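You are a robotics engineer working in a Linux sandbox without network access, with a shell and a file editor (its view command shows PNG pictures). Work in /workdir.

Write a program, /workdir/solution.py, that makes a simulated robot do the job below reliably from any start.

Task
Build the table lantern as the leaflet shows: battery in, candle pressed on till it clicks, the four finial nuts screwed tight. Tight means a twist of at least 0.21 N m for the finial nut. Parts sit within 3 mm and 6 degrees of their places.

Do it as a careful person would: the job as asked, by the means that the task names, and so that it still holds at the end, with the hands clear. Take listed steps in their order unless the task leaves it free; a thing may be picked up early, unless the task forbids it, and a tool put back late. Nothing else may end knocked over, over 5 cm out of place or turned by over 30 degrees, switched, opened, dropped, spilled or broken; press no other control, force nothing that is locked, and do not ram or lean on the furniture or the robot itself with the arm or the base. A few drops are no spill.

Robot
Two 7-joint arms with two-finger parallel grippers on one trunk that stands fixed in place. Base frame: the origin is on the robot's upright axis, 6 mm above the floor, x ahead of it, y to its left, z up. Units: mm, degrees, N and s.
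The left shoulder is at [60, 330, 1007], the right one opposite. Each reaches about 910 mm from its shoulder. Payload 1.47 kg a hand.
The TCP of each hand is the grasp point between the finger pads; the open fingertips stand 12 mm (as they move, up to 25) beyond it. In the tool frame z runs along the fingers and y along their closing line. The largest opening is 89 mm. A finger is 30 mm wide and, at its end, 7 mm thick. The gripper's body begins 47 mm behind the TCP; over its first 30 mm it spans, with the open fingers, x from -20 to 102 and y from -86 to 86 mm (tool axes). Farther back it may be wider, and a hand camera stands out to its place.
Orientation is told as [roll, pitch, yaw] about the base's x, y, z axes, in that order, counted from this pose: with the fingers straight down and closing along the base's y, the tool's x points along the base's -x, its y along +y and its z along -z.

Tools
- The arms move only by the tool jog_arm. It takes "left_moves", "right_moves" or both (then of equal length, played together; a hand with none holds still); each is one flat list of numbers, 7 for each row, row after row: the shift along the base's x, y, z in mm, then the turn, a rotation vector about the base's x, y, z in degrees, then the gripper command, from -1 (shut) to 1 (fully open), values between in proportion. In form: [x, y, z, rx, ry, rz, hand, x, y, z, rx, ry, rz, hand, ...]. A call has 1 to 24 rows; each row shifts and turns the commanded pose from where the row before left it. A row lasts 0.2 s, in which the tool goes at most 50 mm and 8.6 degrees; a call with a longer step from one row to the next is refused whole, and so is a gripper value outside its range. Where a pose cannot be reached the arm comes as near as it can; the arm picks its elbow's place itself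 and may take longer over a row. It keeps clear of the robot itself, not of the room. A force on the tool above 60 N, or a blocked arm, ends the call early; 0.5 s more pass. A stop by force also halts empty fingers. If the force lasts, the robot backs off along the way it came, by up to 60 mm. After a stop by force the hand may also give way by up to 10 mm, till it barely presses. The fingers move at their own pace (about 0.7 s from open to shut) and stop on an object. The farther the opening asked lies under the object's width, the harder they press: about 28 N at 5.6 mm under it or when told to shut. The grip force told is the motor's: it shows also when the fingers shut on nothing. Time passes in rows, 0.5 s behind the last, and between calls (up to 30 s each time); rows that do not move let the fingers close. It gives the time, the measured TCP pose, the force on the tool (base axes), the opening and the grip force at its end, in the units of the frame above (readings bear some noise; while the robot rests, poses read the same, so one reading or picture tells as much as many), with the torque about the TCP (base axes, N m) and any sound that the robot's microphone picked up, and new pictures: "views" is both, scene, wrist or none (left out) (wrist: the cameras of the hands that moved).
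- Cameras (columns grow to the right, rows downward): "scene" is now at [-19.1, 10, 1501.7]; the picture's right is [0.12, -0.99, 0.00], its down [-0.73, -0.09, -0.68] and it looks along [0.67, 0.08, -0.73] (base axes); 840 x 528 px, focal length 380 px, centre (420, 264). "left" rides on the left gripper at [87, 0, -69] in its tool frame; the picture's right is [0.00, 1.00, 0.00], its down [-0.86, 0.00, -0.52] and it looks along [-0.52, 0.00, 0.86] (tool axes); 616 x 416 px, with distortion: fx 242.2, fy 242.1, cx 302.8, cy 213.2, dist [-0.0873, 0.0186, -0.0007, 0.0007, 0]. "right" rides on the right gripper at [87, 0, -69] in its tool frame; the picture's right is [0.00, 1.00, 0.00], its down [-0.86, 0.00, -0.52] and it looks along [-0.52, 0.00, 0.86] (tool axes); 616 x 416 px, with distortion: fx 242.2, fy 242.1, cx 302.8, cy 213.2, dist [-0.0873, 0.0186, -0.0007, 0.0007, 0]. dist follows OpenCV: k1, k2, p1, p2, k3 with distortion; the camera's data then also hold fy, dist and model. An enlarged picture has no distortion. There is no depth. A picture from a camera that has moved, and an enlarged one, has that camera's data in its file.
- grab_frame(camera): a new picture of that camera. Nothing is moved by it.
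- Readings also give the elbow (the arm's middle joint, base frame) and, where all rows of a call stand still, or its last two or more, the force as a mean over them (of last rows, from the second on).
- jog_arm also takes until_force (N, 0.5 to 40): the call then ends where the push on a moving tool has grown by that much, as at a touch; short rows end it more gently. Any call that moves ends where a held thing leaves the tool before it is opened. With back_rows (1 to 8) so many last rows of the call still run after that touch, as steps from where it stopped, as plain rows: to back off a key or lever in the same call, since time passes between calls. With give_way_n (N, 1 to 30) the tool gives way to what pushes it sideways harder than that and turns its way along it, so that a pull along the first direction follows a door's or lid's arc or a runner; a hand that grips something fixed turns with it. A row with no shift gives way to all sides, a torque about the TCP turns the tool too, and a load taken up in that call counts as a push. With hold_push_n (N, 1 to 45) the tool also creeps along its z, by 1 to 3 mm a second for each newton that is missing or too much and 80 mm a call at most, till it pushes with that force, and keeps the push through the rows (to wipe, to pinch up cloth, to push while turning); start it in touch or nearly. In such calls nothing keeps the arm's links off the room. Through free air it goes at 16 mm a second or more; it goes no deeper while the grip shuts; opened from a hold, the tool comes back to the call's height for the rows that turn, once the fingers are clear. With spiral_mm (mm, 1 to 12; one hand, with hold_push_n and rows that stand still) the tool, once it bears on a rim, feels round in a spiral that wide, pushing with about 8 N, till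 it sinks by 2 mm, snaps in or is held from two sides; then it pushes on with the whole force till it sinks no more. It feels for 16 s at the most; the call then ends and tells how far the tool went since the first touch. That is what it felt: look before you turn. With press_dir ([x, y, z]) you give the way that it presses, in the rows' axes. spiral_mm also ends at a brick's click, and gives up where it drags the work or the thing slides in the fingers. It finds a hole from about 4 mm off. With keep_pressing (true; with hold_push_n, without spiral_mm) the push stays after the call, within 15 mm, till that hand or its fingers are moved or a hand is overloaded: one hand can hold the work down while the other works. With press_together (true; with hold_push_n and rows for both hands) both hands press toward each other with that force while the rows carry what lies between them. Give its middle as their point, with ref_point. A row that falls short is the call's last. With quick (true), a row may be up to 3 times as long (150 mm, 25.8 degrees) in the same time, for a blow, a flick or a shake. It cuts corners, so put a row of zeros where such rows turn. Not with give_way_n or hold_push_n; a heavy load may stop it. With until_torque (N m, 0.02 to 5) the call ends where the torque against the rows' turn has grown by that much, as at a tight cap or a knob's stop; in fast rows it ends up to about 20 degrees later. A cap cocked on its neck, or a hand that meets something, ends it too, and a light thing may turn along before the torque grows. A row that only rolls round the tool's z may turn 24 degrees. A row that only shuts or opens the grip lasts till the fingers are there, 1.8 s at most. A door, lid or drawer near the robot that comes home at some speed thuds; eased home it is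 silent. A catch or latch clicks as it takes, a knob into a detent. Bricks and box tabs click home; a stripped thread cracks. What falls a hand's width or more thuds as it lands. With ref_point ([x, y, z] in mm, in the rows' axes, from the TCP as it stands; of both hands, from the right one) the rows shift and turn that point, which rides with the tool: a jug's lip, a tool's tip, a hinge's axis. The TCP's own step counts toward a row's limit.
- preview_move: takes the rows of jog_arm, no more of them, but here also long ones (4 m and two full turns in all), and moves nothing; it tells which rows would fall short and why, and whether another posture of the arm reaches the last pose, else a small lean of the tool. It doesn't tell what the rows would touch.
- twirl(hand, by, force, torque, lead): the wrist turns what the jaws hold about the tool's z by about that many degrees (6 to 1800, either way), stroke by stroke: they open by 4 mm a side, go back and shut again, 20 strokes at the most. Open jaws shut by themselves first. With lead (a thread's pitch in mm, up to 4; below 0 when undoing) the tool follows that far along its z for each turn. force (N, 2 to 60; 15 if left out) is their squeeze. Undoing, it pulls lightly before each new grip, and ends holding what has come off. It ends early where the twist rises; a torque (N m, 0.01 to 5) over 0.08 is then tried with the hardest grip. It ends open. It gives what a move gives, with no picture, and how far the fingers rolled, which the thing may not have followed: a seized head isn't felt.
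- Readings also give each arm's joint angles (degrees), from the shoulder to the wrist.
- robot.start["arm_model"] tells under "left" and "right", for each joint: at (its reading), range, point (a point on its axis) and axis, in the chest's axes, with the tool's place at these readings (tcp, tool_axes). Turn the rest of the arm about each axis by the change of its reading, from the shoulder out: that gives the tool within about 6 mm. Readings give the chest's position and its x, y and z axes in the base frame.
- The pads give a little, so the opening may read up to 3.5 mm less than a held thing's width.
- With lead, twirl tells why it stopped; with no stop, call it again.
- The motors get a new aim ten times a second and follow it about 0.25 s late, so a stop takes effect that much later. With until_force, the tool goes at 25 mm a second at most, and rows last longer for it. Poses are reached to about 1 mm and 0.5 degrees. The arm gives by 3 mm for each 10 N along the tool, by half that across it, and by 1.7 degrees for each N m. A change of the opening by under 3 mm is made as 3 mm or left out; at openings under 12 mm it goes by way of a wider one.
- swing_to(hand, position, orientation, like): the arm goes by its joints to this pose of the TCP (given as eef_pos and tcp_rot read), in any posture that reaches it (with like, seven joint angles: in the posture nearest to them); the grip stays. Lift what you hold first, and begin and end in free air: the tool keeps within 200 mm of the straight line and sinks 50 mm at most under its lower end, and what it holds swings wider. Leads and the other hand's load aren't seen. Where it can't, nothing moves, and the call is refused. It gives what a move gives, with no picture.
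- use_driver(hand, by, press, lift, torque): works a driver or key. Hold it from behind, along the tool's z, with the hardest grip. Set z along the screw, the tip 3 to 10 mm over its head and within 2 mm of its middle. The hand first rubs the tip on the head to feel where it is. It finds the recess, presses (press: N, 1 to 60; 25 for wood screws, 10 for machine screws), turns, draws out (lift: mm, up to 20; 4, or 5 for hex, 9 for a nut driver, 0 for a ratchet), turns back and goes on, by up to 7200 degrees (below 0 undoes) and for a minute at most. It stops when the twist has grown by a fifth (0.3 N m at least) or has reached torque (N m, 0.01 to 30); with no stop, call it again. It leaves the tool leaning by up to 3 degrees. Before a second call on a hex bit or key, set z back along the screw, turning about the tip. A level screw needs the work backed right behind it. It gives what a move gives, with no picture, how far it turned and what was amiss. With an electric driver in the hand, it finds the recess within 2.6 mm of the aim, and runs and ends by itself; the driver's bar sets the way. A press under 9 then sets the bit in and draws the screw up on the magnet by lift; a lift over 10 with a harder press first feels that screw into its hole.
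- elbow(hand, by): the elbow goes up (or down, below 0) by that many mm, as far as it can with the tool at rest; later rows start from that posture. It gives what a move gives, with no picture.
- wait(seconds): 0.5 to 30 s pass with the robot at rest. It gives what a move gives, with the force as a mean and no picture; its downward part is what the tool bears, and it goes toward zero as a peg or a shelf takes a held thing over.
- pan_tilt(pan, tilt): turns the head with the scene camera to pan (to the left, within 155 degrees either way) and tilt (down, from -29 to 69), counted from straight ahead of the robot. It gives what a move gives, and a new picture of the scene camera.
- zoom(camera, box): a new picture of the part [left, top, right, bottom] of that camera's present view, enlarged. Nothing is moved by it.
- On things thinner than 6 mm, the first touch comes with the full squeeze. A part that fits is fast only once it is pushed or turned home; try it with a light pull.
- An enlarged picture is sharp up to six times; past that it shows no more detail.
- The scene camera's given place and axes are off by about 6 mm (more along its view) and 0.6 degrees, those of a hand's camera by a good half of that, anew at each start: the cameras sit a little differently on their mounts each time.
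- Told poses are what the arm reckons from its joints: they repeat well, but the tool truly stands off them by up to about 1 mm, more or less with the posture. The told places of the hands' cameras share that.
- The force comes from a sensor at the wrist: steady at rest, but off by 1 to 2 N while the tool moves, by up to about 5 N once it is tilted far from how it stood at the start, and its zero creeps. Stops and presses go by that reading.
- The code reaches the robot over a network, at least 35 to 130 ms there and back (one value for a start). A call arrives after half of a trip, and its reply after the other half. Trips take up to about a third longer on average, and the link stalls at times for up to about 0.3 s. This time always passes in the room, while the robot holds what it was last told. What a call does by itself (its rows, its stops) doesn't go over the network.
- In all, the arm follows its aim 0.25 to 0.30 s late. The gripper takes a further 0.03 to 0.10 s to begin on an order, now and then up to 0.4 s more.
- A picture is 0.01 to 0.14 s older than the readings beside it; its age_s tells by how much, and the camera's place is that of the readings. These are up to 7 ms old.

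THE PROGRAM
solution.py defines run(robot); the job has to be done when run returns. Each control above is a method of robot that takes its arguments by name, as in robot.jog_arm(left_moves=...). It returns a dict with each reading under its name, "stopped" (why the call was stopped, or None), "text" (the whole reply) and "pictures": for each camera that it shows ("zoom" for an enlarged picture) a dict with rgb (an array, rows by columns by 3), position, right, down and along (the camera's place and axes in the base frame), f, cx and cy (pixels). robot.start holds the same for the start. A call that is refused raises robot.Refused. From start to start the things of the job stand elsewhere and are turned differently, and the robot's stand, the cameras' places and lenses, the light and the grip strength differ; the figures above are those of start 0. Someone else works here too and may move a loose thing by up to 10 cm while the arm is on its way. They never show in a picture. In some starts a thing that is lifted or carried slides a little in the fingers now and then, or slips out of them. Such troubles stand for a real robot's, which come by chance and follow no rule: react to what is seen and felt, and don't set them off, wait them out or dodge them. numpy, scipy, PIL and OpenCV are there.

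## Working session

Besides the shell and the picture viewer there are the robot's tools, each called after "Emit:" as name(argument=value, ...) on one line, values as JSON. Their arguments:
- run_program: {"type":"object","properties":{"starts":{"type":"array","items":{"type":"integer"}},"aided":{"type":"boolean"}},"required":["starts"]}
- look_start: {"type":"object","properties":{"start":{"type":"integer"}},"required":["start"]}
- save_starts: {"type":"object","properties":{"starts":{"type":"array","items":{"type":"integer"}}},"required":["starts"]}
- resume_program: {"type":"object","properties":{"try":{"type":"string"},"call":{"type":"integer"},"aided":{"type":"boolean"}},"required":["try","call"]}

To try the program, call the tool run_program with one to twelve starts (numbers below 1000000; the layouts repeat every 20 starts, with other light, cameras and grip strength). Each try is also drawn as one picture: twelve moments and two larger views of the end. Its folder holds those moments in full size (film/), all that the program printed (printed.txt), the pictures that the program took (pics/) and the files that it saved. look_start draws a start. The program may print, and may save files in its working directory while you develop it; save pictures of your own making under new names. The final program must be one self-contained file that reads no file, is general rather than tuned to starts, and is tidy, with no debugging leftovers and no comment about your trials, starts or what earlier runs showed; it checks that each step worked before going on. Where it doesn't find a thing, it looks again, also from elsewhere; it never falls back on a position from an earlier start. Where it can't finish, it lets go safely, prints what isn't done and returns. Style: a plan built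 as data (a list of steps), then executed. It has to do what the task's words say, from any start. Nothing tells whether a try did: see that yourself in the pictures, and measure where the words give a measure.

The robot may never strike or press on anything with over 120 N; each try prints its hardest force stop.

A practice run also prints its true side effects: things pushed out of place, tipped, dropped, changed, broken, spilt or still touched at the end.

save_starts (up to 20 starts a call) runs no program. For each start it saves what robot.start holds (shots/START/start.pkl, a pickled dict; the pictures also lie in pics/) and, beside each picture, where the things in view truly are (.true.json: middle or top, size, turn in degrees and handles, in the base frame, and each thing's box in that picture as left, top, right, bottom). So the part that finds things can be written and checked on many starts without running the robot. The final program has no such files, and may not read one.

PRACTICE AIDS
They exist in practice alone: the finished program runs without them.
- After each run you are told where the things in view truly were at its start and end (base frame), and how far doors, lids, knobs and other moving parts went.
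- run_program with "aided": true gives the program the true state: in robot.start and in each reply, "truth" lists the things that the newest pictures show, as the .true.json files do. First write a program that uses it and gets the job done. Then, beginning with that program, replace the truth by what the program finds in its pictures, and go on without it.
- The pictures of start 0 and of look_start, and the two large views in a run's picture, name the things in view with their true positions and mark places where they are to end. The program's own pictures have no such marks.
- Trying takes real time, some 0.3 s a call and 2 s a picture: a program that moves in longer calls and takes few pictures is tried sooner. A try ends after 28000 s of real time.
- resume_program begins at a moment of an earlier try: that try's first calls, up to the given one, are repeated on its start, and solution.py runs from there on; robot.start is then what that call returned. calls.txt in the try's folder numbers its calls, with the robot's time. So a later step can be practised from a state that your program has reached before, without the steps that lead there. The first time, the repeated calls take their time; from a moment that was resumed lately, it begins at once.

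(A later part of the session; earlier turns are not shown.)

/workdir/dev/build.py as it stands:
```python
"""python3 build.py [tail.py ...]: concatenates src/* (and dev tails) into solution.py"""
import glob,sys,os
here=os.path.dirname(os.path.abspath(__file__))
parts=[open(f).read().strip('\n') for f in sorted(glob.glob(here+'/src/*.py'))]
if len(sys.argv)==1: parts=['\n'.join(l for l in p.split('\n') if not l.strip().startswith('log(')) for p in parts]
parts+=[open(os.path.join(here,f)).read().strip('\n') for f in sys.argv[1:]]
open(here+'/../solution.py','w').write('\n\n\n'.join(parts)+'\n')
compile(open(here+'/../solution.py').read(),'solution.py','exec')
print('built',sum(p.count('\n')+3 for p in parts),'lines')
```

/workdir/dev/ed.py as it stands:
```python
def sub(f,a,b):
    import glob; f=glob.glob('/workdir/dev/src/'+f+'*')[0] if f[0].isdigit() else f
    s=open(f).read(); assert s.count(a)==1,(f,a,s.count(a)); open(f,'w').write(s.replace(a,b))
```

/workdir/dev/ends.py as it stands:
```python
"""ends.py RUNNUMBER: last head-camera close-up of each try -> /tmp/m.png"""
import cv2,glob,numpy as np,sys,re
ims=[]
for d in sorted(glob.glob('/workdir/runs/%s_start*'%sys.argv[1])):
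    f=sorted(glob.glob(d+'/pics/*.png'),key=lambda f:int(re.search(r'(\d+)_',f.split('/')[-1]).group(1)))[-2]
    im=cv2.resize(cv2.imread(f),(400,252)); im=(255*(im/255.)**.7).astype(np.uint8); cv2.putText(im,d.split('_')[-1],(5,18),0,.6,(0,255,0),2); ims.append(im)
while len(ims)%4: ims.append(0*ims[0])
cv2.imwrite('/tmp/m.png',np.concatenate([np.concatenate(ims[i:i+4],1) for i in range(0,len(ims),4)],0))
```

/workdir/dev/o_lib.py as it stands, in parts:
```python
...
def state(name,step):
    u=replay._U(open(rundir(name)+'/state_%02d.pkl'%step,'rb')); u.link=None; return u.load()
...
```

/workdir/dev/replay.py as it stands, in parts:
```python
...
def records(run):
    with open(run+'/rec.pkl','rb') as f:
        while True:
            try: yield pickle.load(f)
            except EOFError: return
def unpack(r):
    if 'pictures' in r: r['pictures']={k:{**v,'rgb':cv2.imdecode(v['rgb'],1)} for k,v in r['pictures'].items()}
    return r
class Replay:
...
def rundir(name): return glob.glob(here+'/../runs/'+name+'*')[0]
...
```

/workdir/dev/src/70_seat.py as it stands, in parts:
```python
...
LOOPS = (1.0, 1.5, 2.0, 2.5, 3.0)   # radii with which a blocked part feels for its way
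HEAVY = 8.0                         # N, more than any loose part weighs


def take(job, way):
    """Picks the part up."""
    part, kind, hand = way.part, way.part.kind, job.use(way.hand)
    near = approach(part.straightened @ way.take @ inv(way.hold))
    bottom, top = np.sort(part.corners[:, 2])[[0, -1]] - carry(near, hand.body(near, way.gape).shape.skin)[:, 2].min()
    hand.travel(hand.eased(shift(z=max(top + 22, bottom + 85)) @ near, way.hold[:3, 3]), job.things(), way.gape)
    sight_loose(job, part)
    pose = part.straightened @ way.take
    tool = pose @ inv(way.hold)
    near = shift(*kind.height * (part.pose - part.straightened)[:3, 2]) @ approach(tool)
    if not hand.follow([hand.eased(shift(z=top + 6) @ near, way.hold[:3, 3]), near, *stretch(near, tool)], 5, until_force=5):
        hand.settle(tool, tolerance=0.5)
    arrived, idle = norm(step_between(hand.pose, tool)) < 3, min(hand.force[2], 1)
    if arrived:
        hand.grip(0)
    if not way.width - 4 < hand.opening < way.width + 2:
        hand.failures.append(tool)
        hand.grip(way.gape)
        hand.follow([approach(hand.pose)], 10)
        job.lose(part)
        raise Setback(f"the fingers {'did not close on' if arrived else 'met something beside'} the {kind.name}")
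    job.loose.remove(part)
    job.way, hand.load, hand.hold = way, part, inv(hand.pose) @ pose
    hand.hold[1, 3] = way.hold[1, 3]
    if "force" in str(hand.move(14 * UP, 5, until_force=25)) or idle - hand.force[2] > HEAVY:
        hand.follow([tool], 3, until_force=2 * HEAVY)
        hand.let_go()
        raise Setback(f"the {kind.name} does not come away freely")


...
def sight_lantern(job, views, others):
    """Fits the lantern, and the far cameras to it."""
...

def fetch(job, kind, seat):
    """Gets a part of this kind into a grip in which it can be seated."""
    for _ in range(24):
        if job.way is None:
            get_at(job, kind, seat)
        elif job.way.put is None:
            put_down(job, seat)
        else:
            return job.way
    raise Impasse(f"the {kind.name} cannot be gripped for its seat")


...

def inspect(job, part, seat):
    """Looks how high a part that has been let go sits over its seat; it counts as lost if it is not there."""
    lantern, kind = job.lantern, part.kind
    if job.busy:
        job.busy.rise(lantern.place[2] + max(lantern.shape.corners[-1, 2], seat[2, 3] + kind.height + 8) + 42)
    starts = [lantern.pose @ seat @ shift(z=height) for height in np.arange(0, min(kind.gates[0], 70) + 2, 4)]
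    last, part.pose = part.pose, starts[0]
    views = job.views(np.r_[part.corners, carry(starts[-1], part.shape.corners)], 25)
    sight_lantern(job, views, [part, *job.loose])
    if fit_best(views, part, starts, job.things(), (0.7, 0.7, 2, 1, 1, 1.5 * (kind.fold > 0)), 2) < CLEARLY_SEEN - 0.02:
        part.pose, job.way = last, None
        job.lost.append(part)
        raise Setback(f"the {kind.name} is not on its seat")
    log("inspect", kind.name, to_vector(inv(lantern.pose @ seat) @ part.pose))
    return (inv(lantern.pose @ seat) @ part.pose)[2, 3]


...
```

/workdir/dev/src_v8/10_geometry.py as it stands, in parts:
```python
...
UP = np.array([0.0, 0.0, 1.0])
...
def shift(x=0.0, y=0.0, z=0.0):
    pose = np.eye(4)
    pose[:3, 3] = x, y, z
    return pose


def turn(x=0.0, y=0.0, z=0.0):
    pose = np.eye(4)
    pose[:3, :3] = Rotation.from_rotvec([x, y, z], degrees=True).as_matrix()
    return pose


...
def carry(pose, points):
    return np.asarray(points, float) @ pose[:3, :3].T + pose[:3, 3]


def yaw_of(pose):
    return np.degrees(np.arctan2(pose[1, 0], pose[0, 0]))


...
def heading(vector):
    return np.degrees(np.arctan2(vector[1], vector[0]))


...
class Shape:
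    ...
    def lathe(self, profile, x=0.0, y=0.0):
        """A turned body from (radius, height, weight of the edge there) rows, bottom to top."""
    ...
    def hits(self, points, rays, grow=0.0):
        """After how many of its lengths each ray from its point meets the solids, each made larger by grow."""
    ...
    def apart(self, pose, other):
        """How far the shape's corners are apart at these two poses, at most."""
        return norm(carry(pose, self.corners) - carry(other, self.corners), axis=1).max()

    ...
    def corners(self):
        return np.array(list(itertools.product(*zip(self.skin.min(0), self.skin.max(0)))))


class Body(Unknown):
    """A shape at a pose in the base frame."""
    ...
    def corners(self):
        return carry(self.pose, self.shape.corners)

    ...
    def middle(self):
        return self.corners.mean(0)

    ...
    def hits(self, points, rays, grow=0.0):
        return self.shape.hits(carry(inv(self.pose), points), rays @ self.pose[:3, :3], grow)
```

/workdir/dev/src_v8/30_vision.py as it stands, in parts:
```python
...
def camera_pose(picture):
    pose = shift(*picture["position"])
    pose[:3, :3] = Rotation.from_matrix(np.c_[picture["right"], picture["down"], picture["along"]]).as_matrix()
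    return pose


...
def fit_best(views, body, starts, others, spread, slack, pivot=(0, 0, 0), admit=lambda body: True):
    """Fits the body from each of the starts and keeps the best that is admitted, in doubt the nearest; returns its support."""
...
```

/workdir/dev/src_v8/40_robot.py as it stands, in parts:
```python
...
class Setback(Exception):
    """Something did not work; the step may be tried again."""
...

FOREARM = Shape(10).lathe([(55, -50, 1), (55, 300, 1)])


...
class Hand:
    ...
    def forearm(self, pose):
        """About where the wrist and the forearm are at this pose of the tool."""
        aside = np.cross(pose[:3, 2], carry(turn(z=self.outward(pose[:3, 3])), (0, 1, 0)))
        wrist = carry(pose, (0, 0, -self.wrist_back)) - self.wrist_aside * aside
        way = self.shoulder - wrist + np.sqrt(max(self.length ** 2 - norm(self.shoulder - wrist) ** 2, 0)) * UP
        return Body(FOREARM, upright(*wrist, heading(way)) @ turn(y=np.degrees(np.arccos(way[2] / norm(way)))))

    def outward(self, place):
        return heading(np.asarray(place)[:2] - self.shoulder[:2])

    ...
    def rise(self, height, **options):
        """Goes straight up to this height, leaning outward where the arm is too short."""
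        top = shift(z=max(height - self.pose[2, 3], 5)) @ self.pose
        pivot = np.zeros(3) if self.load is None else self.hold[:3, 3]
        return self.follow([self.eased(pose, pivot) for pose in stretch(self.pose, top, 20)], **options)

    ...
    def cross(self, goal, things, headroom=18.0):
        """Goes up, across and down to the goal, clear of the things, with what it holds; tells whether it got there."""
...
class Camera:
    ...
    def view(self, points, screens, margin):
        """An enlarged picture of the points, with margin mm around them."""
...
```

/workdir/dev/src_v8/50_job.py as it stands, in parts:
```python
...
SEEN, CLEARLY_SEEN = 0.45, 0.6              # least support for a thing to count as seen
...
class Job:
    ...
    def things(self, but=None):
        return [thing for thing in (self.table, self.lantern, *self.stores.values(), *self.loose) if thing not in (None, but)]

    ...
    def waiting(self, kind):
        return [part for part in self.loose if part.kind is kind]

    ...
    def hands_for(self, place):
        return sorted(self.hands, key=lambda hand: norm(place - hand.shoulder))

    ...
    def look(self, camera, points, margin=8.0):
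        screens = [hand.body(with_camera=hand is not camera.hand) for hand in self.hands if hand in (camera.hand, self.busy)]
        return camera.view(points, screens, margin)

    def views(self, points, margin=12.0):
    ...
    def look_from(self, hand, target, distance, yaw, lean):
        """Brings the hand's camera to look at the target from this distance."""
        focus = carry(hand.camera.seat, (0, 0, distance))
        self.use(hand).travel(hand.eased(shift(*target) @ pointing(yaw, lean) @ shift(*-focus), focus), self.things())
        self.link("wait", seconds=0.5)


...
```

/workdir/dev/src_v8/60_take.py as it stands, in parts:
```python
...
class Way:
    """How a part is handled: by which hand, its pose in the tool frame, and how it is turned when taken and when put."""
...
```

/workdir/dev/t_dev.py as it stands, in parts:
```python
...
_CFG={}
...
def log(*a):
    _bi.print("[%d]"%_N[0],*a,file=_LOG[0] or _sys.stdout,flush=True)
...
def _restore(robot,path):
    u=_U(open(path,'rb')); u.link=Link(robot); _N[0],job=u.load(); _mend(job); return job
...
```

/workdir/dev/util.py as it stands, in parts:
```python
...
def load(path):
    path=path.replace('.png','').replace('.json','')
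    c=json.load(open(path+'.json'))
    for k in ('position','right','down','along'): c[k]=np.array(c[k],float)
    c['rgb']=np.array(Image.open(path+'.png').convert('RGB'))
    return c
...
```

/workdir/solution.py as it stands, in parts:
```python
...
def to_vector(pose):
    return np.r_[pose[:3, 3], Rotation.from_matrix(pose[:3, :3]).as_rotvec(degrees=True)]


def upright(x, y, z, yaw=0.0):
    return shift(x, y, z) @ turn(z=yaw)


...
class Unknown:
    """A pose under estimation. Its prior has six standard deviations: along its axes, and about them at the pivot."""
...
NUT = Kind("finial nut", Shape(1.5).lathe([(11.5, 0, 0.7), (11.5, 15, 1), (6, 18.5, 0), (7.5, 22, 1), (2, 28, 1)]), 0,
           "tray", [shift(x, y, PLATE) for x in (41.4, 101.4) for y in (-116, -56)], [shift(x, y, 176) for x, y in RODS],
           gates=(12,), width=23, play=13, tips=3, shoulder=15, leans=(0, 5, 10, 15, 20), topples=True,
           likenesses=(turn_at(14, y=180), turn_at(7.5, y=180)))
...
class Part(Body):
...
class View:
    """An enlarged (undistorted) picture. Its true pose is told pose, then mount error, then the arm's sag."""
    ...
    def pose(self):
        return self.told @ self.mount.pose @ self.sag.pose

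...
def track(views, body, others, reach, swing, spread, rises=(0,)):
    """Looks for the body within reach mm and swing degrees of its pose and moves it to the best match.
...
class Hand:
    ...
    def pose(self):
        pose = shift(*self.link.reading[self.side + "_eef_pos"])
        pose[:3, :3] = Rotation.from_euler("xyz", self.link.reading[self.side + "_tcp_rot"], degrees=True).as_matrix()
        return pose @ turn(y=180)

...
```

View /tmp/m.png

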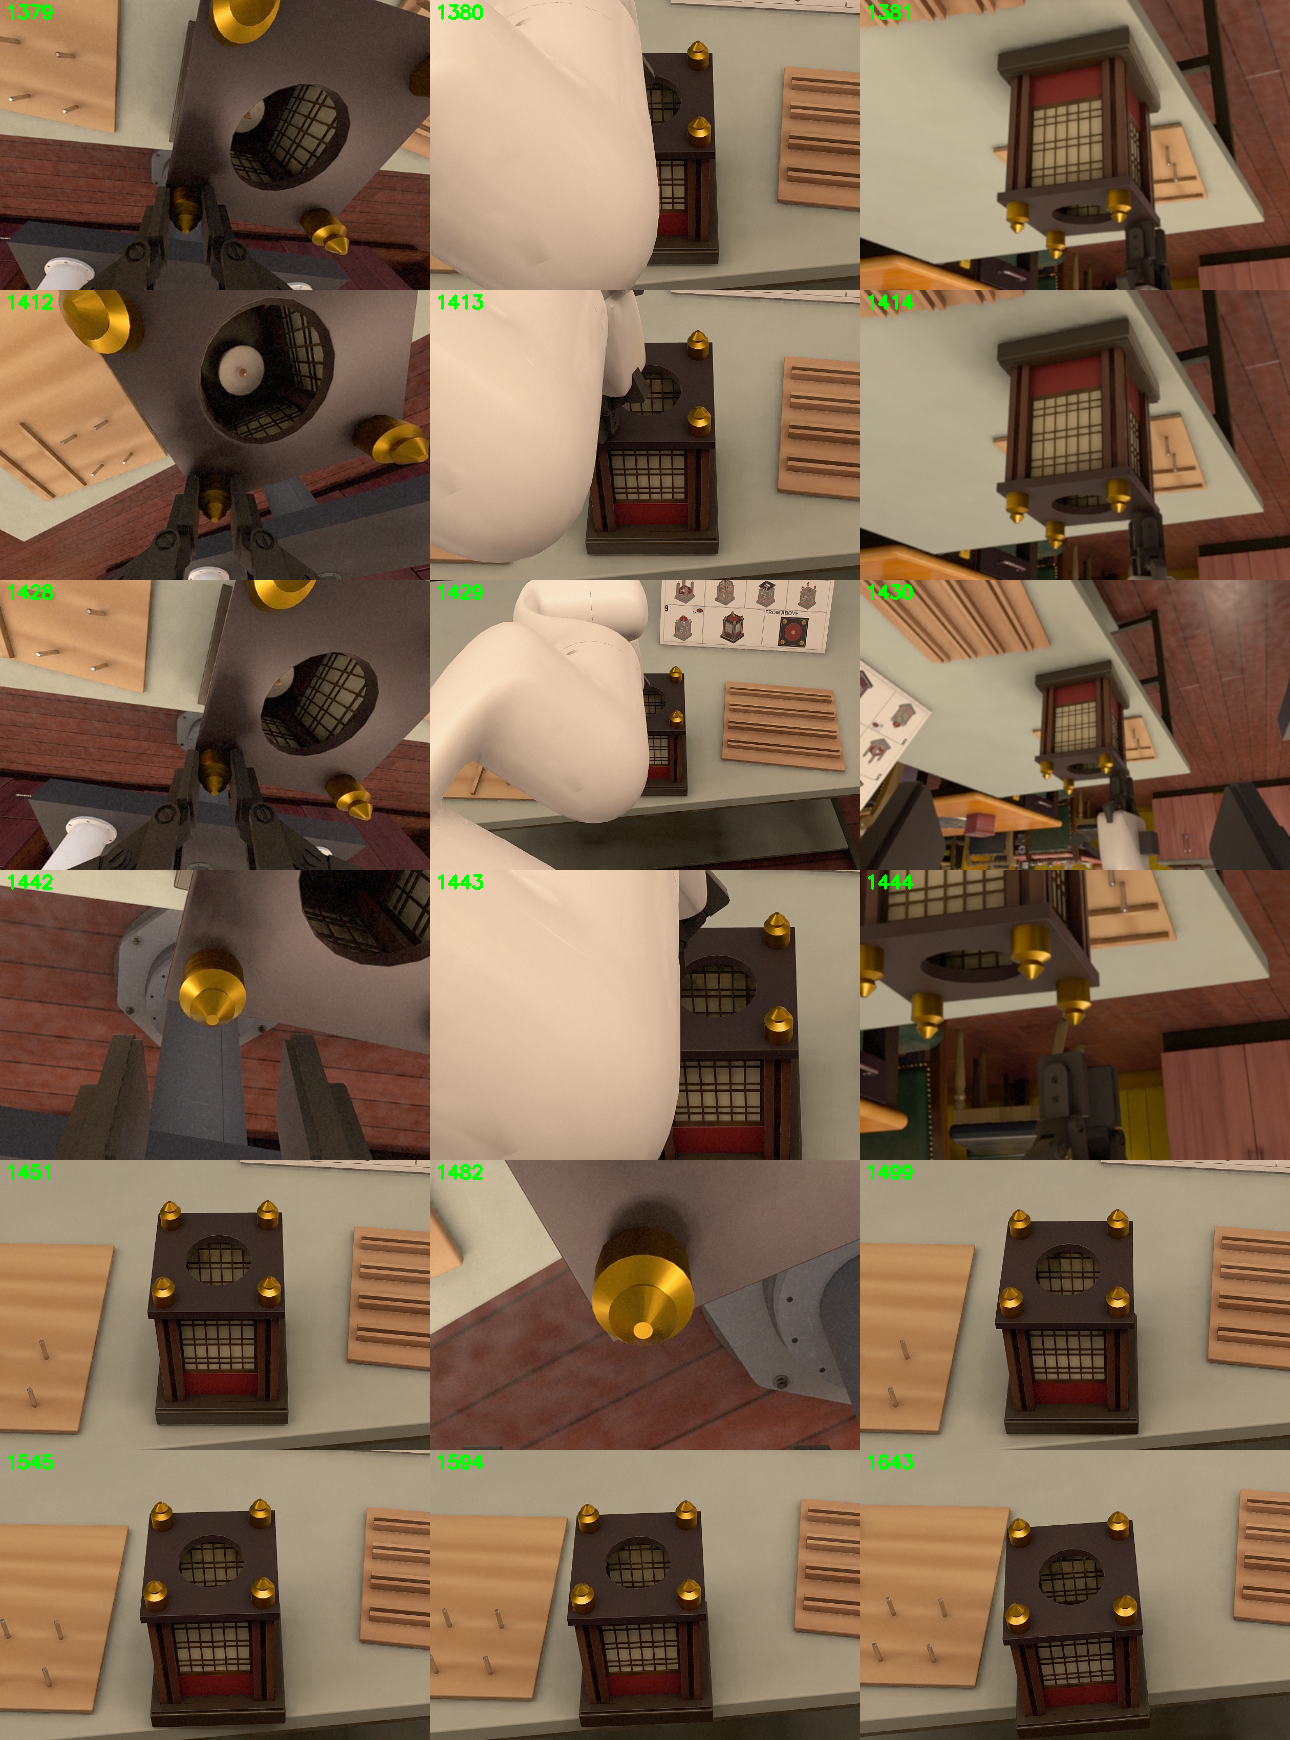

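```bash
cd /workdir/dev; grep -n -A22 "^class Part" src/20_kit.py | head -30; grep -n -A5 "def apart" src/10_geometry.py; cat > e_t4.py <<'E'
from ed import sub
sub('70','''        raise Setback(f"the {kind.name} does not come away freely")
''','''        trouble, part.stuck = Impasse if part.stuck else Setback, True
        raise trouble(f"the {kind.name} does not come away freely")
''')
sub('70','''def fetch(job, kind, seat):
    """Gets a part of this kind into a grip in which it can be seated."""
    for _ in range(24):
        if job.way is None:
''','''def over_seat(job, part, seat):
    """Whether the part is on the seat, or in the guide that leads to it."""
    place, kind = job.lantern.pose @ seat, part.kind
    height = np.clip(part.middle[2] - Body(part.shape, place).middle[2], 0, min(kind.gates[0], GUIDED))
    return any(part.shape.apart(pose, place @ shift(z=height)) < 5 for pose in (
        part.pose @ spin @ turn(z=(yaw_of(place) - yaw_of(part.pose @ spin)) * (not kind.fold)) for spin in kind.symmetries))


def fetch(job, kind, seat):
    """Gets a part of this kind into a grip in which it can be seated; one that is found there already is left in place."""
    for _ in range(24):
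        placed = next((part for part in job.waiting(kind) if over_seat(job, part, seat)), None)
        if job.way is None and placed:
            job.loose.remove(placed)
            job.way = Way(placed, job.hands_for(placed.place)[0], hold=None, put=np.eye(4), placed=True)
        elif job.way is None:
''')
sub('70','''HEAVY = 8.0                         # N, more than any loose part weighs
''','''HEAVY = 8.0                         # N, more than any loose part weighs
GUIDED = 70.0                       # mm, the highest that a part may stick over its seat and still count as placed
''')
sub('70','''def inspect(job, part, seat):
    """Looks how high a part that has been let go sits over its seat; it counts as lost if it is not there."""
    lantern, kind = job.lantern, part.kind
    if job.busy:
        job.busy.rise(lantern.place[2] + max(lantern.shape.corners[-1, 2], seat[2, 3] + kind.height + 8) + 42)
    starts = [lantern.pose @ seat @ shift(z=height) for height in np.arange(0, min(kind.gates[0], 70) + 2, 4)]
    last, part.pose = part.pose, starts[0]
    views = job.views(np.r_[part.corners, carry(starts[-1], part.shape.corners)], 25)
    sight_lantern(job, views, [part, *job.loose])
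    if fit_best(views, part, starts, job.things(), (0.7, 0.7, 2, 1, 1, 1.5 * (kind.fold > 0)), 2) < CLEARLY_SEEN - 0.02:
        part.pose, job.way = last, None
''','''def sight_placed(job, part, seat):
    """Fits the part on or over its seat; tells whether it is seen there."""
    lantern, kind = job.lantern, part.kind
    starts = [seat @ shift(z=height) for height in np.arange(0, min(kind.gates[0], GUIDED) + 2, 4)]
    part.pose = lantern.pose @ seat
    views = job.views(np.r_[part.corners, carry(lantern.pose @ starts[-1], part.shape.corners)], 25)
    sight_lantern(job, views, [part, *job.loose])
    spread = 0.7, 0.7, 2, 1, 1, 1.5 * (kind.fold > 0)
    return fit_best(views, part, [lantern.pose @ start for start in starts], job.things(), spread, 2) > CLEARLY_SEEN - 0.02


def inspect(job, part, seat):
    """Looks how high a part that has been let go sits over its seat; it counts as lost if a look from above misses it, too."""
    lantern, kind, last = job.lantern, part.kind, part.pose
    if job.busy:
        job.busy.rise(lantern.place[2] + max(lantern.shape.corners[-1, 2], seat[2, 3] + kind.height + 8) + 42)
    seen = sight_placed(job, part, seat)
    if not seen:
        hand, place = job.busy or job.hands_for(part.place)[0], carry(lantern.pose @ seat, 70 * UP)
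        back = hand.pose
        job.look_from(hand, place, 290, hand.outward(place), 8)
        seen = sight_placed(job, part, seat)
        hand.cross(back, job.things())
    if not seen:
        part.pose, job.way = last, None
''')
E
PYTHONPATH=. python3 e_t4.py; grep -n "balked" src/20_kit.py; grep -n -A8 "def symmetries\|def turns" src/20_kit.py; grep -n "gates=" src/20_kit.py | cut -c1-60; cat c.py; grep -n -A22 "^def fit_best" src/30_vision.py; grep -n -A14 "^def support" src/30_vision.py
```

```text
183:class Part(Body):
184-    balked = ()     # directions in which it would not be pushed from where it is
185-
186-    def __init__(self, kind, pose):
187-        super().__init__(kind.shape, pose)
188-        self.kind = kind
189-
190-    @property
191-    def stands(self):
192-        return tilt_of(self.pose) < (15 if self.kind.store == "rack" and abs(self.pose[2, 0]) < 0.06 else 4.5)
193-
194-    @property
195-    def freedom(self):
196-        """How far its pose may be off while it rests; boards lean a little in their slots."""
197-        if not self.stands:
198-            return np.multiply(self.kind.tumbled, 0.3)
199-        return 4, 4, 0.5, 3 * (self.kind.store == "rack"), 0, 5 * (self.kind.fold > 0)
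200-
201-    @property
202-    def swing(self):
203-        return 5 * (self.kind.fold > 0 or not self.stands)
204-
205-    @property
219:    def apart(self, pose, other):
220-        """How far the shape's corners are apart at these two poses, at most."""
221-        return norm(carry(pose, self.corners) - carry(other, self.corners), axis=1).max()
222-
223-    @cached_property
224-    def skin(self):
184:    balked = ()     # directions in which it would not be pushed from where it is
88:    def turns(self):
89-        return [turn(z=angle) for angle in range(0, 360, 360 // (self.fold or 12))]
90-
91-    @cached_property
92:    def symmetries(self):
93-        """The turns that leave it as it was; all but the round parts are the same upside down."""
94-        return self.turns + [self.inverted @ spin for spin in self.turns if self.fold]
95-
96-    @cached_property
97-    def faces(self):
98-        """Where the pads may bear: a turn of the part, a frame with its y along the closing line, spots between the pads
99-        and the least bite. Short parts can also be held by their ends."""
100-        if not (self.topples or self.store == "rack"):
142:               gates=(6.5,), width=30, play=12, tips=8, 
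146:              gates=(6.5,), width=45, play=13, tips=26, 
150:            gates=(162, 149, 4), width=22, play=16, tips
154:             gates=(136,), width=5, play=15, tips=20, sh
157:             gates=(100,), width=5, play=15, tips=78, sh
161:             gates=(22, 9), width=35, play=19, tips=-4, 
165:           gates=(12,), width=23, play=13, tips=3, shoul
169:            gates=(8,), width=22, play=16, tips=29.5, sh
def _pre(job):
    job.busy=None
    for p in job.waiting(SKIRT):
        p.pose=shift(731,-141,758)@turn(z=98)@turn(x=60); job.lose(p)
    take_stock(job)
def _post(job):
    get_at(job,NUT,NUT.seats[0]); job.blocked=[np.eye(4)]*2; job.way.put=None
    try: put_down(job,NUT.seats[0])
    except Setback as e: log('SAY',e)
    regroup(job,1); log('SAY nut at',job.loose[-1].middle,tilt_of(job.loose[-1].pose))
    get_at(job,PANEL,PANEL.seats[0]); give_up(job)
_CFG.update(state='/workdir/runs/064_start25/state_11.pkl',first=11,until=13,pre=_pre,post=_post)
230:def fit_best(views, body, starts, others, spread, slack, pivot=(0, 0, 0), admit=lambda body: True):
231-    """Fits the body from each of the starts and keeps the best that is admitted, in doubt the nearest; returns its support."""
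232-    others, trials = [other for other in others if other is not body], []
233-    for start in starts:
234-        trial = Body(body.shape, start).expect(spread, pivot)
235-        fit(views, [trial], others, slack=slack)
236-        share = support(views, trial, others) if admit(trial) else 0
237-        trials.append((share - 0.004 * min(body.shape.apart(trial.pose, body.pose), 10), share, trial.pose))
238-        for view in views:
239-            view.sag.pose = view.sag.prior
240-    _, share, body.pose = max(trials, key=lambda trial: trial[0])
241-    return share
242-
243-
244-def track(views, body, others, reach, swing, spread, rises=(0,)):
245-    """Looks for the body within reach mm and swing degrees of its pose and moves it to the best match.
246-
247-    Returns the support for that match."""
248-    pitch = float(np.clip(reach / 8, 1, 3))
249-    step = np.degrees(3 * pitch / norm(np.ptp(body.corners[:, :2], axis=0)))
250-    angles = np.linspace(-swing, swing, 1 + 2 * int(np.ceil(swing / step)))
251-    poses = [shift(*body.middle + rise * UP) @ turn(z=angle) @ shift(*-body.middle) @ body.pose
252-             for angle in angles for rise in rises]
214:def support(views, body, others=(), least=0.25):
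215-    """The share of the body's visible edges that the pictures confirm; low where under least of it is in view."""
216-    confirmed, expected, whole = 0.0, 0.0, 0.0
217-    for view in views:
218-        rows = view.visible(body, others)
219-        whole = max(whole, view.facing(body)[:, 6].sum())
220-        if len(rows) >= 4:
221-            points = carry(body.pose, rows[:, :3])
222-            leeway = max(1.0, 0.35 * view.scale(points.mean(0)))
223-            normals, places, strength = view.edges_near(points, rows[:, 3:6] @ body.pose[:3, :3].T, 2 * leeway)
224-            misses = places - (normals * view.pixels(points)).sum(1, keepdims=True)
225-            confirmed += rows[:, 6] @ (strength * np.exp(-0.5 * (misses / leeway) ** 2)).max(1)
226-            expected += rows[:, 6].sum()
227-    return confirmed / max(expected, least * whole, 1e-9)
228-
```

```bash
cd /workdir/dev; cat > e_t5.py <<'E'
from ed import sub
sub('20','''    balked = ()     # directions in which it would not be pushed from where it is
''','''    balked = ()     # directions in which it would not be pushed from where it is
    stuck = False   # whether it has once resisted being lifted
''')
sub('70','''    place, kind = job.lantern.pose @ seat, part.kind
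    height = np.clip(part.middle[2] - Body(part.shape, place).middle[2], 0, min(kind.gates[0], GUIDED))
    return any(part.shape.apart(pose, place @ shift(z=height)) < 5 for pose in (
        part.pose @ spin @ turn(z=(yaw_of(place) - yaw_of(part.pose @ spin)) * (not kind.fold)) for spin in kind.symmetries))
''','''    kind, half = part.kind, min(part.kind.gates[0], GUIDED) / 2
    offsets = [to_vector(inv(job.lantern.pose @ seat @ shift(z=half)) @ part.pose @ spin) for spin in kind.symmetries]
    return (np.abs(offsets) < (2.2, 2.2, half + 2.5, 5, 5, 5 if kind.fold else 16)).all(1).any()
''')
E
PYTHONPATH=. python3 e_t5.py; python3 build.py && python3 lint.py | grep -v "unused local"; cp ../solution.py sol_v9.py
grep -h "STEP [345] " ../runs/067_start54/log.txt
cat > c.py <<'E'
_sp=sight_placed; _k=[0]
def sight_placed(job,part,seat):
    r=_sp(job,part,seat); _k[0]+=1; log('SAY look',_k[0],r)
    return r and _k[0] not in (2,4,5)
_CFG.update(state='/workdir/runs/067_start54/state_03.pkl',first=3,until=4)
E
python3 build.py t_dev.py c.py
```

```text
built 2532 lines
unused globals {'run'}
longest line 140
[139] STEP 3 battery in t 219.6 cpu 37 real 278 MB 337
[225] STEP 4 candle pressed on t 330.2 cpu 42 real 400 MB 337
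[295] STEP 5 post 1 t 414.0 cpu 47 real 505 MB 337
built 2671 lines
```

Emit:
resume_program(try="067_start54", call=139)

```text
start 54: the program ran to its end; ended at 471 s after 194 calls; force stops 0; side effects: none; picture: runs/069_start54/film.png
truly, at the start (base frame, mm): lantern base middle [781.0, 46.0, 839.0], turned -85.0 degrees; grooved post middle [615.0, 300.0, 825.0], turned -90.0 degrees; skirt board middle [572.0, -169.0, 773.0], turned -84.0 degrees; lattice panel middle [585.0, -292.0, 804.0], turned -84.0 degrees; grooved post middle [615.0, 235.0, 825.0], turned -90.0 degrees; skirt board middle [622.0, -164.0, 773.0], turned -84.0 degrees; lattice panel middle [635.0, -287.0, 804.0], turned -84.0 degrees; grooved post middle [550.0, 300.0, 825.0], turned -90.0 degrees; skirt board middle [672.0, -158.0, 773.0], turned -84.0 degrees; lattice panel middle [685.0, -282.0, 804.0], turned -84.0 degrees; grooved post middle [550.0, 235.0, 825.0], turned -90.0 degrees; skirt board middle [721.0, -153.0, 773.0], turned -84.0 degrees; lattice panel middle [734.0, -277.0, 804.0], turned -84.0 degrees; top frame middle [596.0, 408.0, 768.0], turned -90.0 degrees; lantern roof middle [746.0, 431.0, 777.0], turned -90.0 degrees; electric candle middle [706.0, 344.0, 794.0], turned -90.0 degrees
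truly, at the end (base frame, mm): lantern base middle [586.0, 24.0, 839.0], turned -88.0 degrees; lantern battery middle [586.0, 24.0, 786.0], turned -88.0 degrees; grooved post middle [615.0, 300.0, 825.0], turned -90.0 degrees; skirt board middle [572.0, -169.0, 773.0], turned -84.0 degrees; lattice panel middle [585.0, -292.0, 804.0], turned -84.0 degrees; grooved post middle [615.0, 235.0, 825.0], turned -90.0 degrees; skirt board middle [622.0, -164.0, 773.0], turned -84.0 degrees; lattice panel middle [635.0, -287.0, 804.0], turned -84.0 degrees; grooved post middle [550.0, 300.0, 825.0], turned -90.0 degrees; skirt board middle [672.0, -158.0, 773.0], turned -84.0 degrees; lattice panel middle [685.0, -282.0, 804.0], turned -84.0 degrees; grooved post middle [550.0, 235.0, 825.0], turned -90.0 degrees; skirt board middle [721.0, -153.0, 773.0], turned -84.0 degrees; lattice panel middle [734.0, -277.0, 804.0], turned -84.0 degrees; top frame middle [596.0, 408.0, 768.0], turned -90.0 degrees; lantern roof middle [746.0, 431.0, 777.0], turned -90.0 degrees
battery in: the battery is not on its seat
The lantern is built.
```

```bash
cd /workdir; cp dev/sol_v9.py solution.py; grep -E "SAY|inspect|best battery|way|pressed" runs/069_start54/log.txt | cut -c1-130; echo; echo nut supports; cat runs/067_start*/log.txt | grep -B1 "inspect finial" | grep best | sed -E 's/.*sup ([0-9.]+).*/\1/' | sort -n | awk '{a[NR]=$1} END{print NR, a[1],a[2],a[3],a[4],a[5],a[6],a[10],a[20],a[int(NR/2)]}'; cat runs/067_start*/log.txt | grep -B1 "\] inspect" | grep best | awk '{k=$3; v=$6; if(!(k in m)||v<m[k])m[k]=v} END{for(k in m)print k,m[k]}'
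cat > dev/o_59.py <<'E'
import replay; from o_lib import *
import json
replay._PICS[0]=False; replay._LOG[0]=open('/dev/null','w')
w=lambda *a: sys.stdout.write(' '.join(map(str,a))+'\n')
job=state('067_start48',21)[1]; replay._JOB[0]=job; d='/workdir/runs/068_start59/pics/'
def V(n,m):
    j=json.load(open(d+'%d_zoom.json'%n)); j['rgb']=cv2.imread(d+'%d_zoom.png'%n)[...,::-1]; return View(j,m,[])
L=job.lantern; L.pose=upright(560,15,730,0)
for n in (1444,1442):
    v=V(n,Unknown(spread=(3,3,3,.3,.3,.3)))
    if n==1444: w('wide',track([V(1452,Unknown(spread=(3,3,3,.3,.3,.3))),V(1451,Unknown(spread=(3,3,3,.3,.3,.3)))],L,[],50,8,(5,5,5,0,0,5)),to_vector(L.pose))
    s=track([v],L,[],12,4,(5,5,5,0,0,5),rises=(-4,0,4))
    p=Part(NUT,L.pose@NUT.seats[3]); w(n,'lantern',s,to_vector(L.pose),'nut',track([v],p,[L],6,0,(2,2,2,1,1,0)),to_vector(inv(L.pose@NUT.seats[3])@p.pose))
E
cd dev; OMP_NUM_THREADS=1 timeout 60 python3 o_59.py 2>&1 | tail -5; python3 ends.py 068
```

```text
[139] way left [  0.    -0.    32.63 180.     0.     0.  ] direct
[146] best battery 1 sup 0.90 [0.91 0.76 0.72] moved [-0.77 -0.74 -0.09 -0.    0.    0.  ]
[155] best battery 1 sup 0.79 [0.75 0.78 0.92] moved [ 0.22  0.06  0.54 -0.04  0.06  0.  ]
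[161] best battery 1 sup 0.81 [0.78 0.79 0.84] moved [-0.31 -0.33 -0.42 -0.4  -0.2  -0.  ]
[176] pressed [-1.5  1.  10. ] []
[185] best battery 3 sup 0.89 [0.85 0.93 0.89] moved [ 0.5   0.05  5.33  0.12 -0.32 -0.  ]
[185] SAY look 1 True
[185] inspect battery [ 0.31 -0.16  4.48  0.12 -0.32  0.  ]
[192] best battery 3 sup 0.90 [0.86 0.93 0.89] moved [ 0.38 -0.27  4.25  0.1  -0.33  0.  ]
[192] SAY look 2 True
[198] best battery 3 sup 0.89 [0.81 0.93 0.9 ] moved [ 0.25 -0.01  3.96  0.02 -0.27  0.01]
[198] SAY look 3 True
[199] inspect battery [ 0.2  -0.09  4.61  0.02 -0.27 -0.  ]
[228] pressed [-1.5  1.7 48.9] []
[238] best battery 3 sup 0.90 [0.85 0.94 0.9 ] moved [-1.86  1.19  1.63 -0.46 -0.66 -0.14]
[238] SAY look 4 True
[244] best battery 3 sup 0.89 [0.81 0.93 0.91] moved [ 0.1  -0.23  0.59 -0.73 -0.6   0.02]
[244] SAY look 5 True
[245] SAY battery in: the battery is not on its seat
[286] best battery 3 sup 0.90 [0.85 0.94 0.89] moved [-0.21 -0.04  1.41 -0.47 -0.41  0.02]
[286] SAY look 6 True
[286] inspect battery [ 0.11 -0.27  0.93 -0.47 -0.41 -0.  ]
[293] best battery 3 sup 0.90 [0.84 0.94 0.9 ] moved [ 0.14 -0.36  0.84 -0.46 -0.72  0.  ]
[293] SAY look 7 True
[293] inspect battery [ 0.2  -0.25  0.91 -0.46 -0.72 -0.  ]
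[323] pressed [-1.3  1.7 49.1] []
[333] best battery 3 sup 0.90 [0.83 0.93 0.9 ] moved [-1.54  1.16  0.86 -0.39 -0.65 -0.05]
[333] SAY look 8 True
[333] inspect battery [ 0.12 -0.09  0.92 -0.39 -0.65 -0.  ]
[333] SAY The lantern is built.

nut supports
125 0.71 0.72 0.72 0.72 0.72 0.72 0.73 0.74 0.78
battery 0.86
nut 0.71
board 0.73
panel 0.76
frame 0.76
candle 0.88
roof 0.73
post 0.70
wide 0.4312429142990944 [567.67  32.73 726.77  -0.    -0.     0.2 ]
1444 lantern 0.4661136057629098 [575.24  39.32 728.82  -0.     0.    -0.75] nut 0.5929778128140479 [ 0.46  0.17  0.59 -0.75  0.03  0.  ]
1442 lantern 0.4281416571623123 [573.27  44.94 732.68  -0.     0.    -1.26] nut 0.8243405618741165 [-0.38 -0.07  2.79  0.24 -0.01  0.  ]
```

View /tmp/m.png

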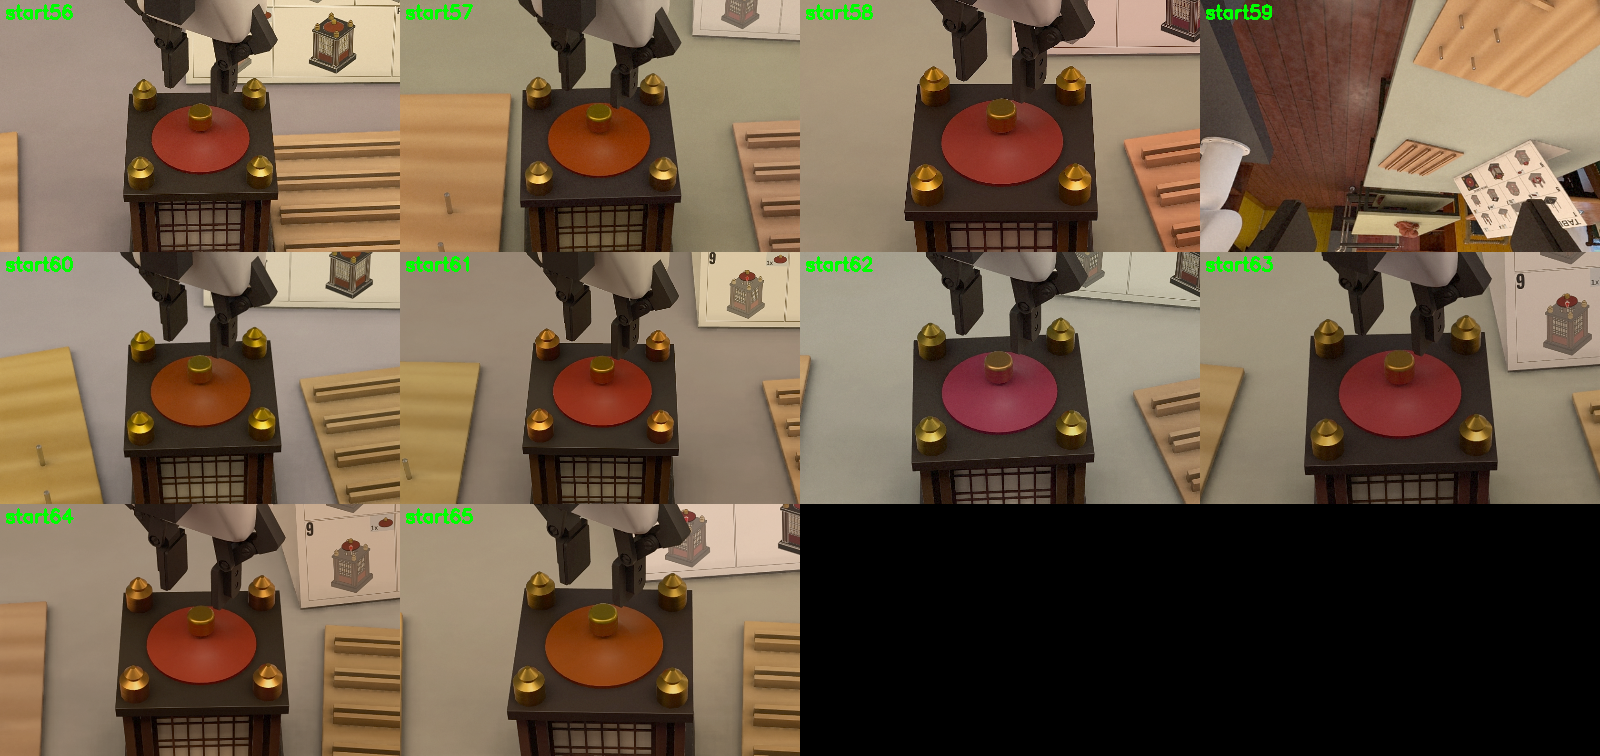

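```bash
cd /workdir/dev; grep -n "screens" src/*.py | cut -c1-190; grep -n -A14 "def lathe" src/10_geometry.py; grep -n -A10 "def visible" src/30_vision.py; cat > e_t6.py <<'E'
from ed import sub
sub('40','''FOREARM = Shape(10).lathe([(55, -50, 1), (55, 300, 1)])
''','''LIMB = Shape(10).lathe([(55, -50, 1), (55, 300, 1)])


def limb(joint, way):
    """A link of the arm that runs this way from the joint."""
    return Body(LIMB, upright(*joint, heading(way)) @ turn(y=np.degrees(np.arccos(way[2] / norm(way)))))
''')
sub('40','''        way = self.shoulder - wrist + np.sqrt(max(self.length ** 2 - norm(self.shoulder - wrist) ** 2, 0)) * UP
        return Body(FOREARM, upright(*wrist, heading(way)) @ turn(y=np.degrees(np.arccos(way[2] / norm(way)))))
''','''        return limb(wrist, self.shoulder - wrist + np.sqrt(max(self.length ** 2 - norm(self.shoulder - wrist) ** 2, 0)) * UP)

    def limbs(self):
        """The upper arm and the forearm as they now stand."""
        elbow = np.array(self.link.reading[self.side + "_elbow"])
        return [limb(elbow, end - elbow) for end in (self.shoulder, carry(self.pose, (0, 0, -self.wrist_back)))]
''')
sub('50','''        return camera.view(points, screens, margin)
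''','''        if self.busy and camera is self.head:
            screens += self.busy.limbs()
        return camera.view(points, screens, margin)
''')
E
PYTHONPATH=. python3 e_t6.py; grep -n FOREARM src/*.py
cat > o_limb.py <<'E'
import replay; from o_lib import *
w=lambda *a: sys.stdout.write(' '.join(map(str,a))+'\n')
ims=[]; tot=hit=0
for name in ('067_start48','067_start50','067_start49'):
    run=rundir(name); job=replay._restore(Replay(run),run+'/state_04.pkl'); side='left'; last=-99; got=0
    for n,(call,kw,r) in enumerate(records(run)):
        job.link.reading.update({k:v for k,v in r.items() if k!='pictures'})
        if call=='jog_arm': side='left' if 'left_moves' in kw else 'right'
        if call=='zoom' and kw['camera']=='scene':
            hand=job.hands[side=='right']; eye=np.array(r['pictures']['zoom']['position']); pts=job.lantern.corners-eye
            cover=np.mean(np.min([b.hits(np.tile(eye,(8,1)),pts) for b in hand.limbs()],0)<1); tot+=1; hit+=cover>0
            if cover>0 and n-last>120 and got<3:
                last=n; got+=1; p=unpack(r)['pictures']['zoom']; im=p['rgb'].copy(); P=camera_pose(p)
                uv=np.mgrid[0:im.shape[1]:16,0:im.shape[0]:16].reshape(2,-1).T; rays=np.c_[(uv-(p['cx'],p['cy']))/p['f'],np.ones(len(uv))]@P[:3,:3].T
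                m=np.isfinite(np.min([b.hits(np.tile(eye,(len(uv),1)),rays) for b in hand.limbs()],0))
                for u in uv[m]: cv2.circle(im,tuple(map(int,u)),3,(0,200,0),-1)
                ims.append(cv2.resize(im,(420,264))[...,::-1])
w(tot,hit)
while len(ims)%3: ims.append(0*ims[0])
cv2.imwrite('/tmp/m.png',np.concatenate([np.concatenate(ims[i:i+3],1) for i in range(0,len(ims),3)],0))
E
OMP_NUM_THREADS=1 timeout 90 python3 o_limb.py 2>&1 | tail -4
```

```text
src/30_vision.py:10:    def __init__(self, picture, mount, screens=()):
src/30_vision.py:12:        self.mount, self.sag, self.screens = mount, Unknown(), list(screens)
src/30_vision.py:57:        for screen in self.screens:
src/30_vision.py:108:        depths = np.array([thing.hits(self.pose[:3, 3], rays.reshape(-1, 3)).reshape(lines.shape) for thing in [*things, *self.screens]])
src/40_robot.py:322:    def view(self, points, screens, margin):
src/40_robot.py:334:        return View(reply["pictures"]["zoom"], self.mount, screens)
src/50_job.py:74:        screens = [hand.body(with_camera=hand is not camera.hand) for hand in self.hands if hand in (camera.hand, self.busy)]
src/50_job.py:75:        return camera.view(points, screens, margin)
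141:    def lathe(self, profile, x=0.0, y=0.0):
142-        """A turned body from (radius, height, weight of the edge there) rows, bottom to top."""
143-        for radius, z, weight in profile:
144-            if weight:
145-                self.ring(radius, z, x, y, weight)
146-        for (r0, z0, _), (r1, z1, _) in zip(profile, profile[1:]):
147-            if z1 > z0:
148-                self.cones.append((x, y, r0, z0, r1, z1))
149-                shares = np.linspace(0, 1, 2 if r0 == r1 else 4)
150-                for s, t in zip(shares, shares[1:]):
151-                    self.drums.append((x, y, r0 + (r1 - r0) * (s if r1 > r0 else t), z0 + (z1 - z0) * s, z0 + (z1 - z0) * t))
152-        return self
153-
154-    def include(self, other, pose=np.eye(4)):
155-        """Adds another shape, upright and turned by quarter turns only."""
61:    def visible(self, body, others=()):
62-        """The body's edge rows that are in the picture and that nothing known hides."""
63-        return self.unhidden(body, self.facing(body, framed=True), others)
64-
65-    def edges_near(self, points, tangents, reach):
66-        """Along each point's normal: the normal, and the places and strengths of the four strongest edges."""
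67-        centres, normals = self.pixels(points), self.normals(points, tangents)
68-        offsets = np.arange(-np.ceil(reach) - 3, np.ceil(reach) + 3.1, 0.5, dtype=np.float32)
69-        profile = 0
70-        for side in (-2.4, -1.2, 0, 1.2, 2.4):
71-            spots = (centres + side * normals[:, ::-1] * (1, -1))[:, None] + offsets[:, None] * normals[:, None]
438 13
```

View /tmp/m.png

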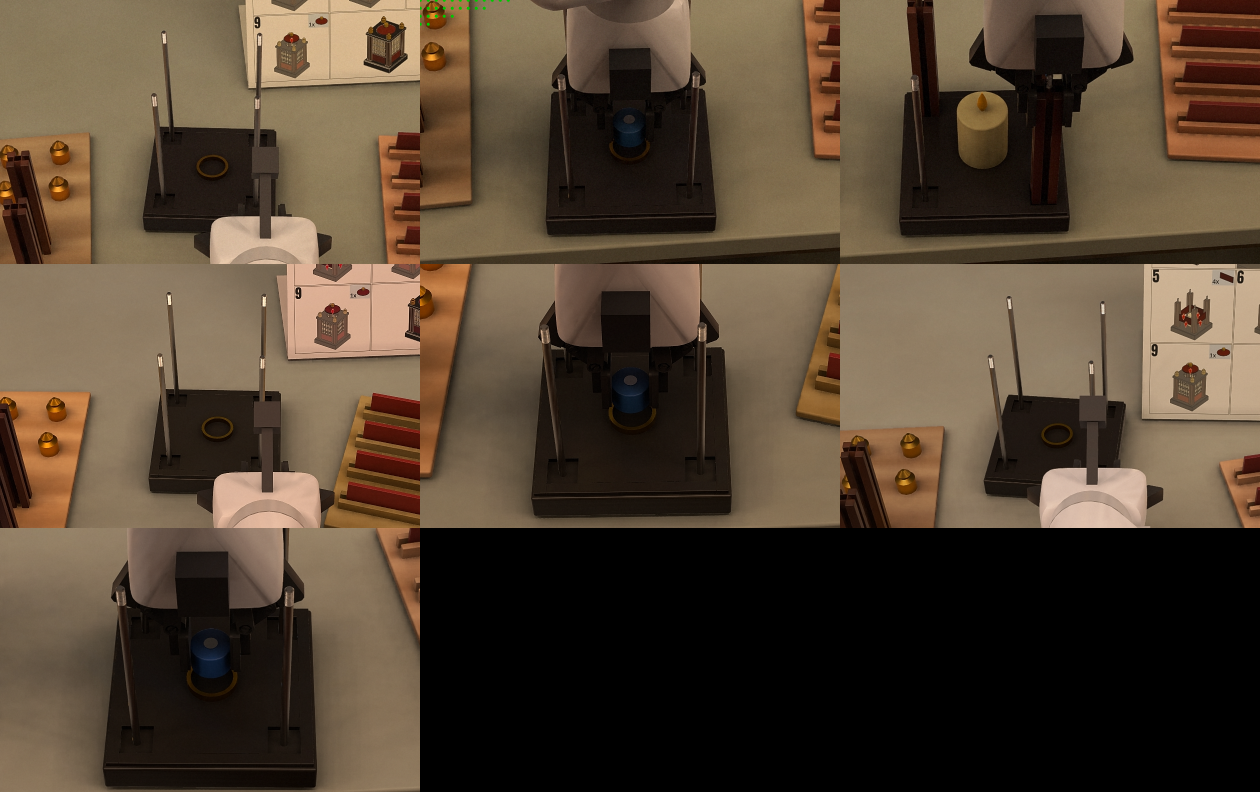

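```bash
cd /workdir/dev; cat > e_t7.py <<'E'
from ed import sub
sub('40','''LIMB = Shape(10).lathe([(55, -50, 1), (55, 300, 1)])


def limb(joint, way):
    """A link of the arm that runs this way from the joint."""
    return Body(LIMB, ''','''FOREARM, SLEEVE = (Shape(10).lathe([(radius, 5 - radius, 1), (radius, 300, 1)]) for radius in (55, 70))


def limb(shape, joint, way):
    """A link of the arm that runs this way from the joint."""
    return Body(shape, ''')
sub('40','''        return limb(wrist, self.shoulder - wrist + np.sqrt(max(self.length ** 2 - norm(self.shoulder - wrist) ** 2, 0)) * UP)

    def limbs(self):
        """The upper arm and the forearm as they now stand."""
''','''        rise = np.sqrt(max(self.length ** 2 - norm(self.shoulder - wrist) ** 2, 0))
        return limb(FOREARM, wrist, self.shoulder - wrist + rise * UP)

    def limbs(self):
        """Sleeves round the upper arm and the forearm as they now stand; they may hide things from the head."""
''')
sub('40','limb(elbow, end - elbow)','limb(SLEEVE, elbow, end - elbow)')
E
PYTHONPATH=. python3 e_t7.py
export OMP_NUM_THREADS=1
(timeout 100 python3 replay.py 067_start36 0 2 2>&1 | grep -E "SAY|DIVERGED|Error|END|Trace" | cut -c1-150 > /tmp/r1) &
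(timeout 100 python3 replay.py 067_start36 16 19 2>&1 | grep -E "SAY|DIVERGED|Error|END|Trace|inspect" | cut -c1-150 > /tmp/r2); wait; cat /tmp/r1 /tmp/r2
python3 build.py && python3 lint.py | grep -v "unused local"; cp ../solution.py sol_v9.py; rm -rf src_v9; cp -r src src_v9; diff sol_v8.py sol_v9.py | grep -c '^[<>]'; grep -n -E "open\(|pickle|imwrite|truth|\blog\(" ../solution.py | head
```

```text
[99] SAY The lantern is built.
[99] END t 161.3 cpu 23 real 24
[760] inspect lattice panel [-0.08 -0.57  0.03 -0.37 -0.05 -0.01]
[797] inspect top frame [ 0.23  0.57 -0.2  -0.04 -0.1   0.2 ]
[834] inspect finial nut [-0.37 -0.67  7.2  -0.3   0.03  0.  ]
[845] inspect finial nut [-0.01 -0.75  6.94  0.13 -0.13  0.  ]
[877] inspect finial nut [-0.16 -0.86  1.   -0.07  0.18 -0.  ]
[877] SAY The lantern is built.
[877] END t 1318.1 cpu 18 real 18
built 2544 lines
unused globals {'run'}
longest line 140
66
526:        self.tones = np.log(self.rgb + 30)
```

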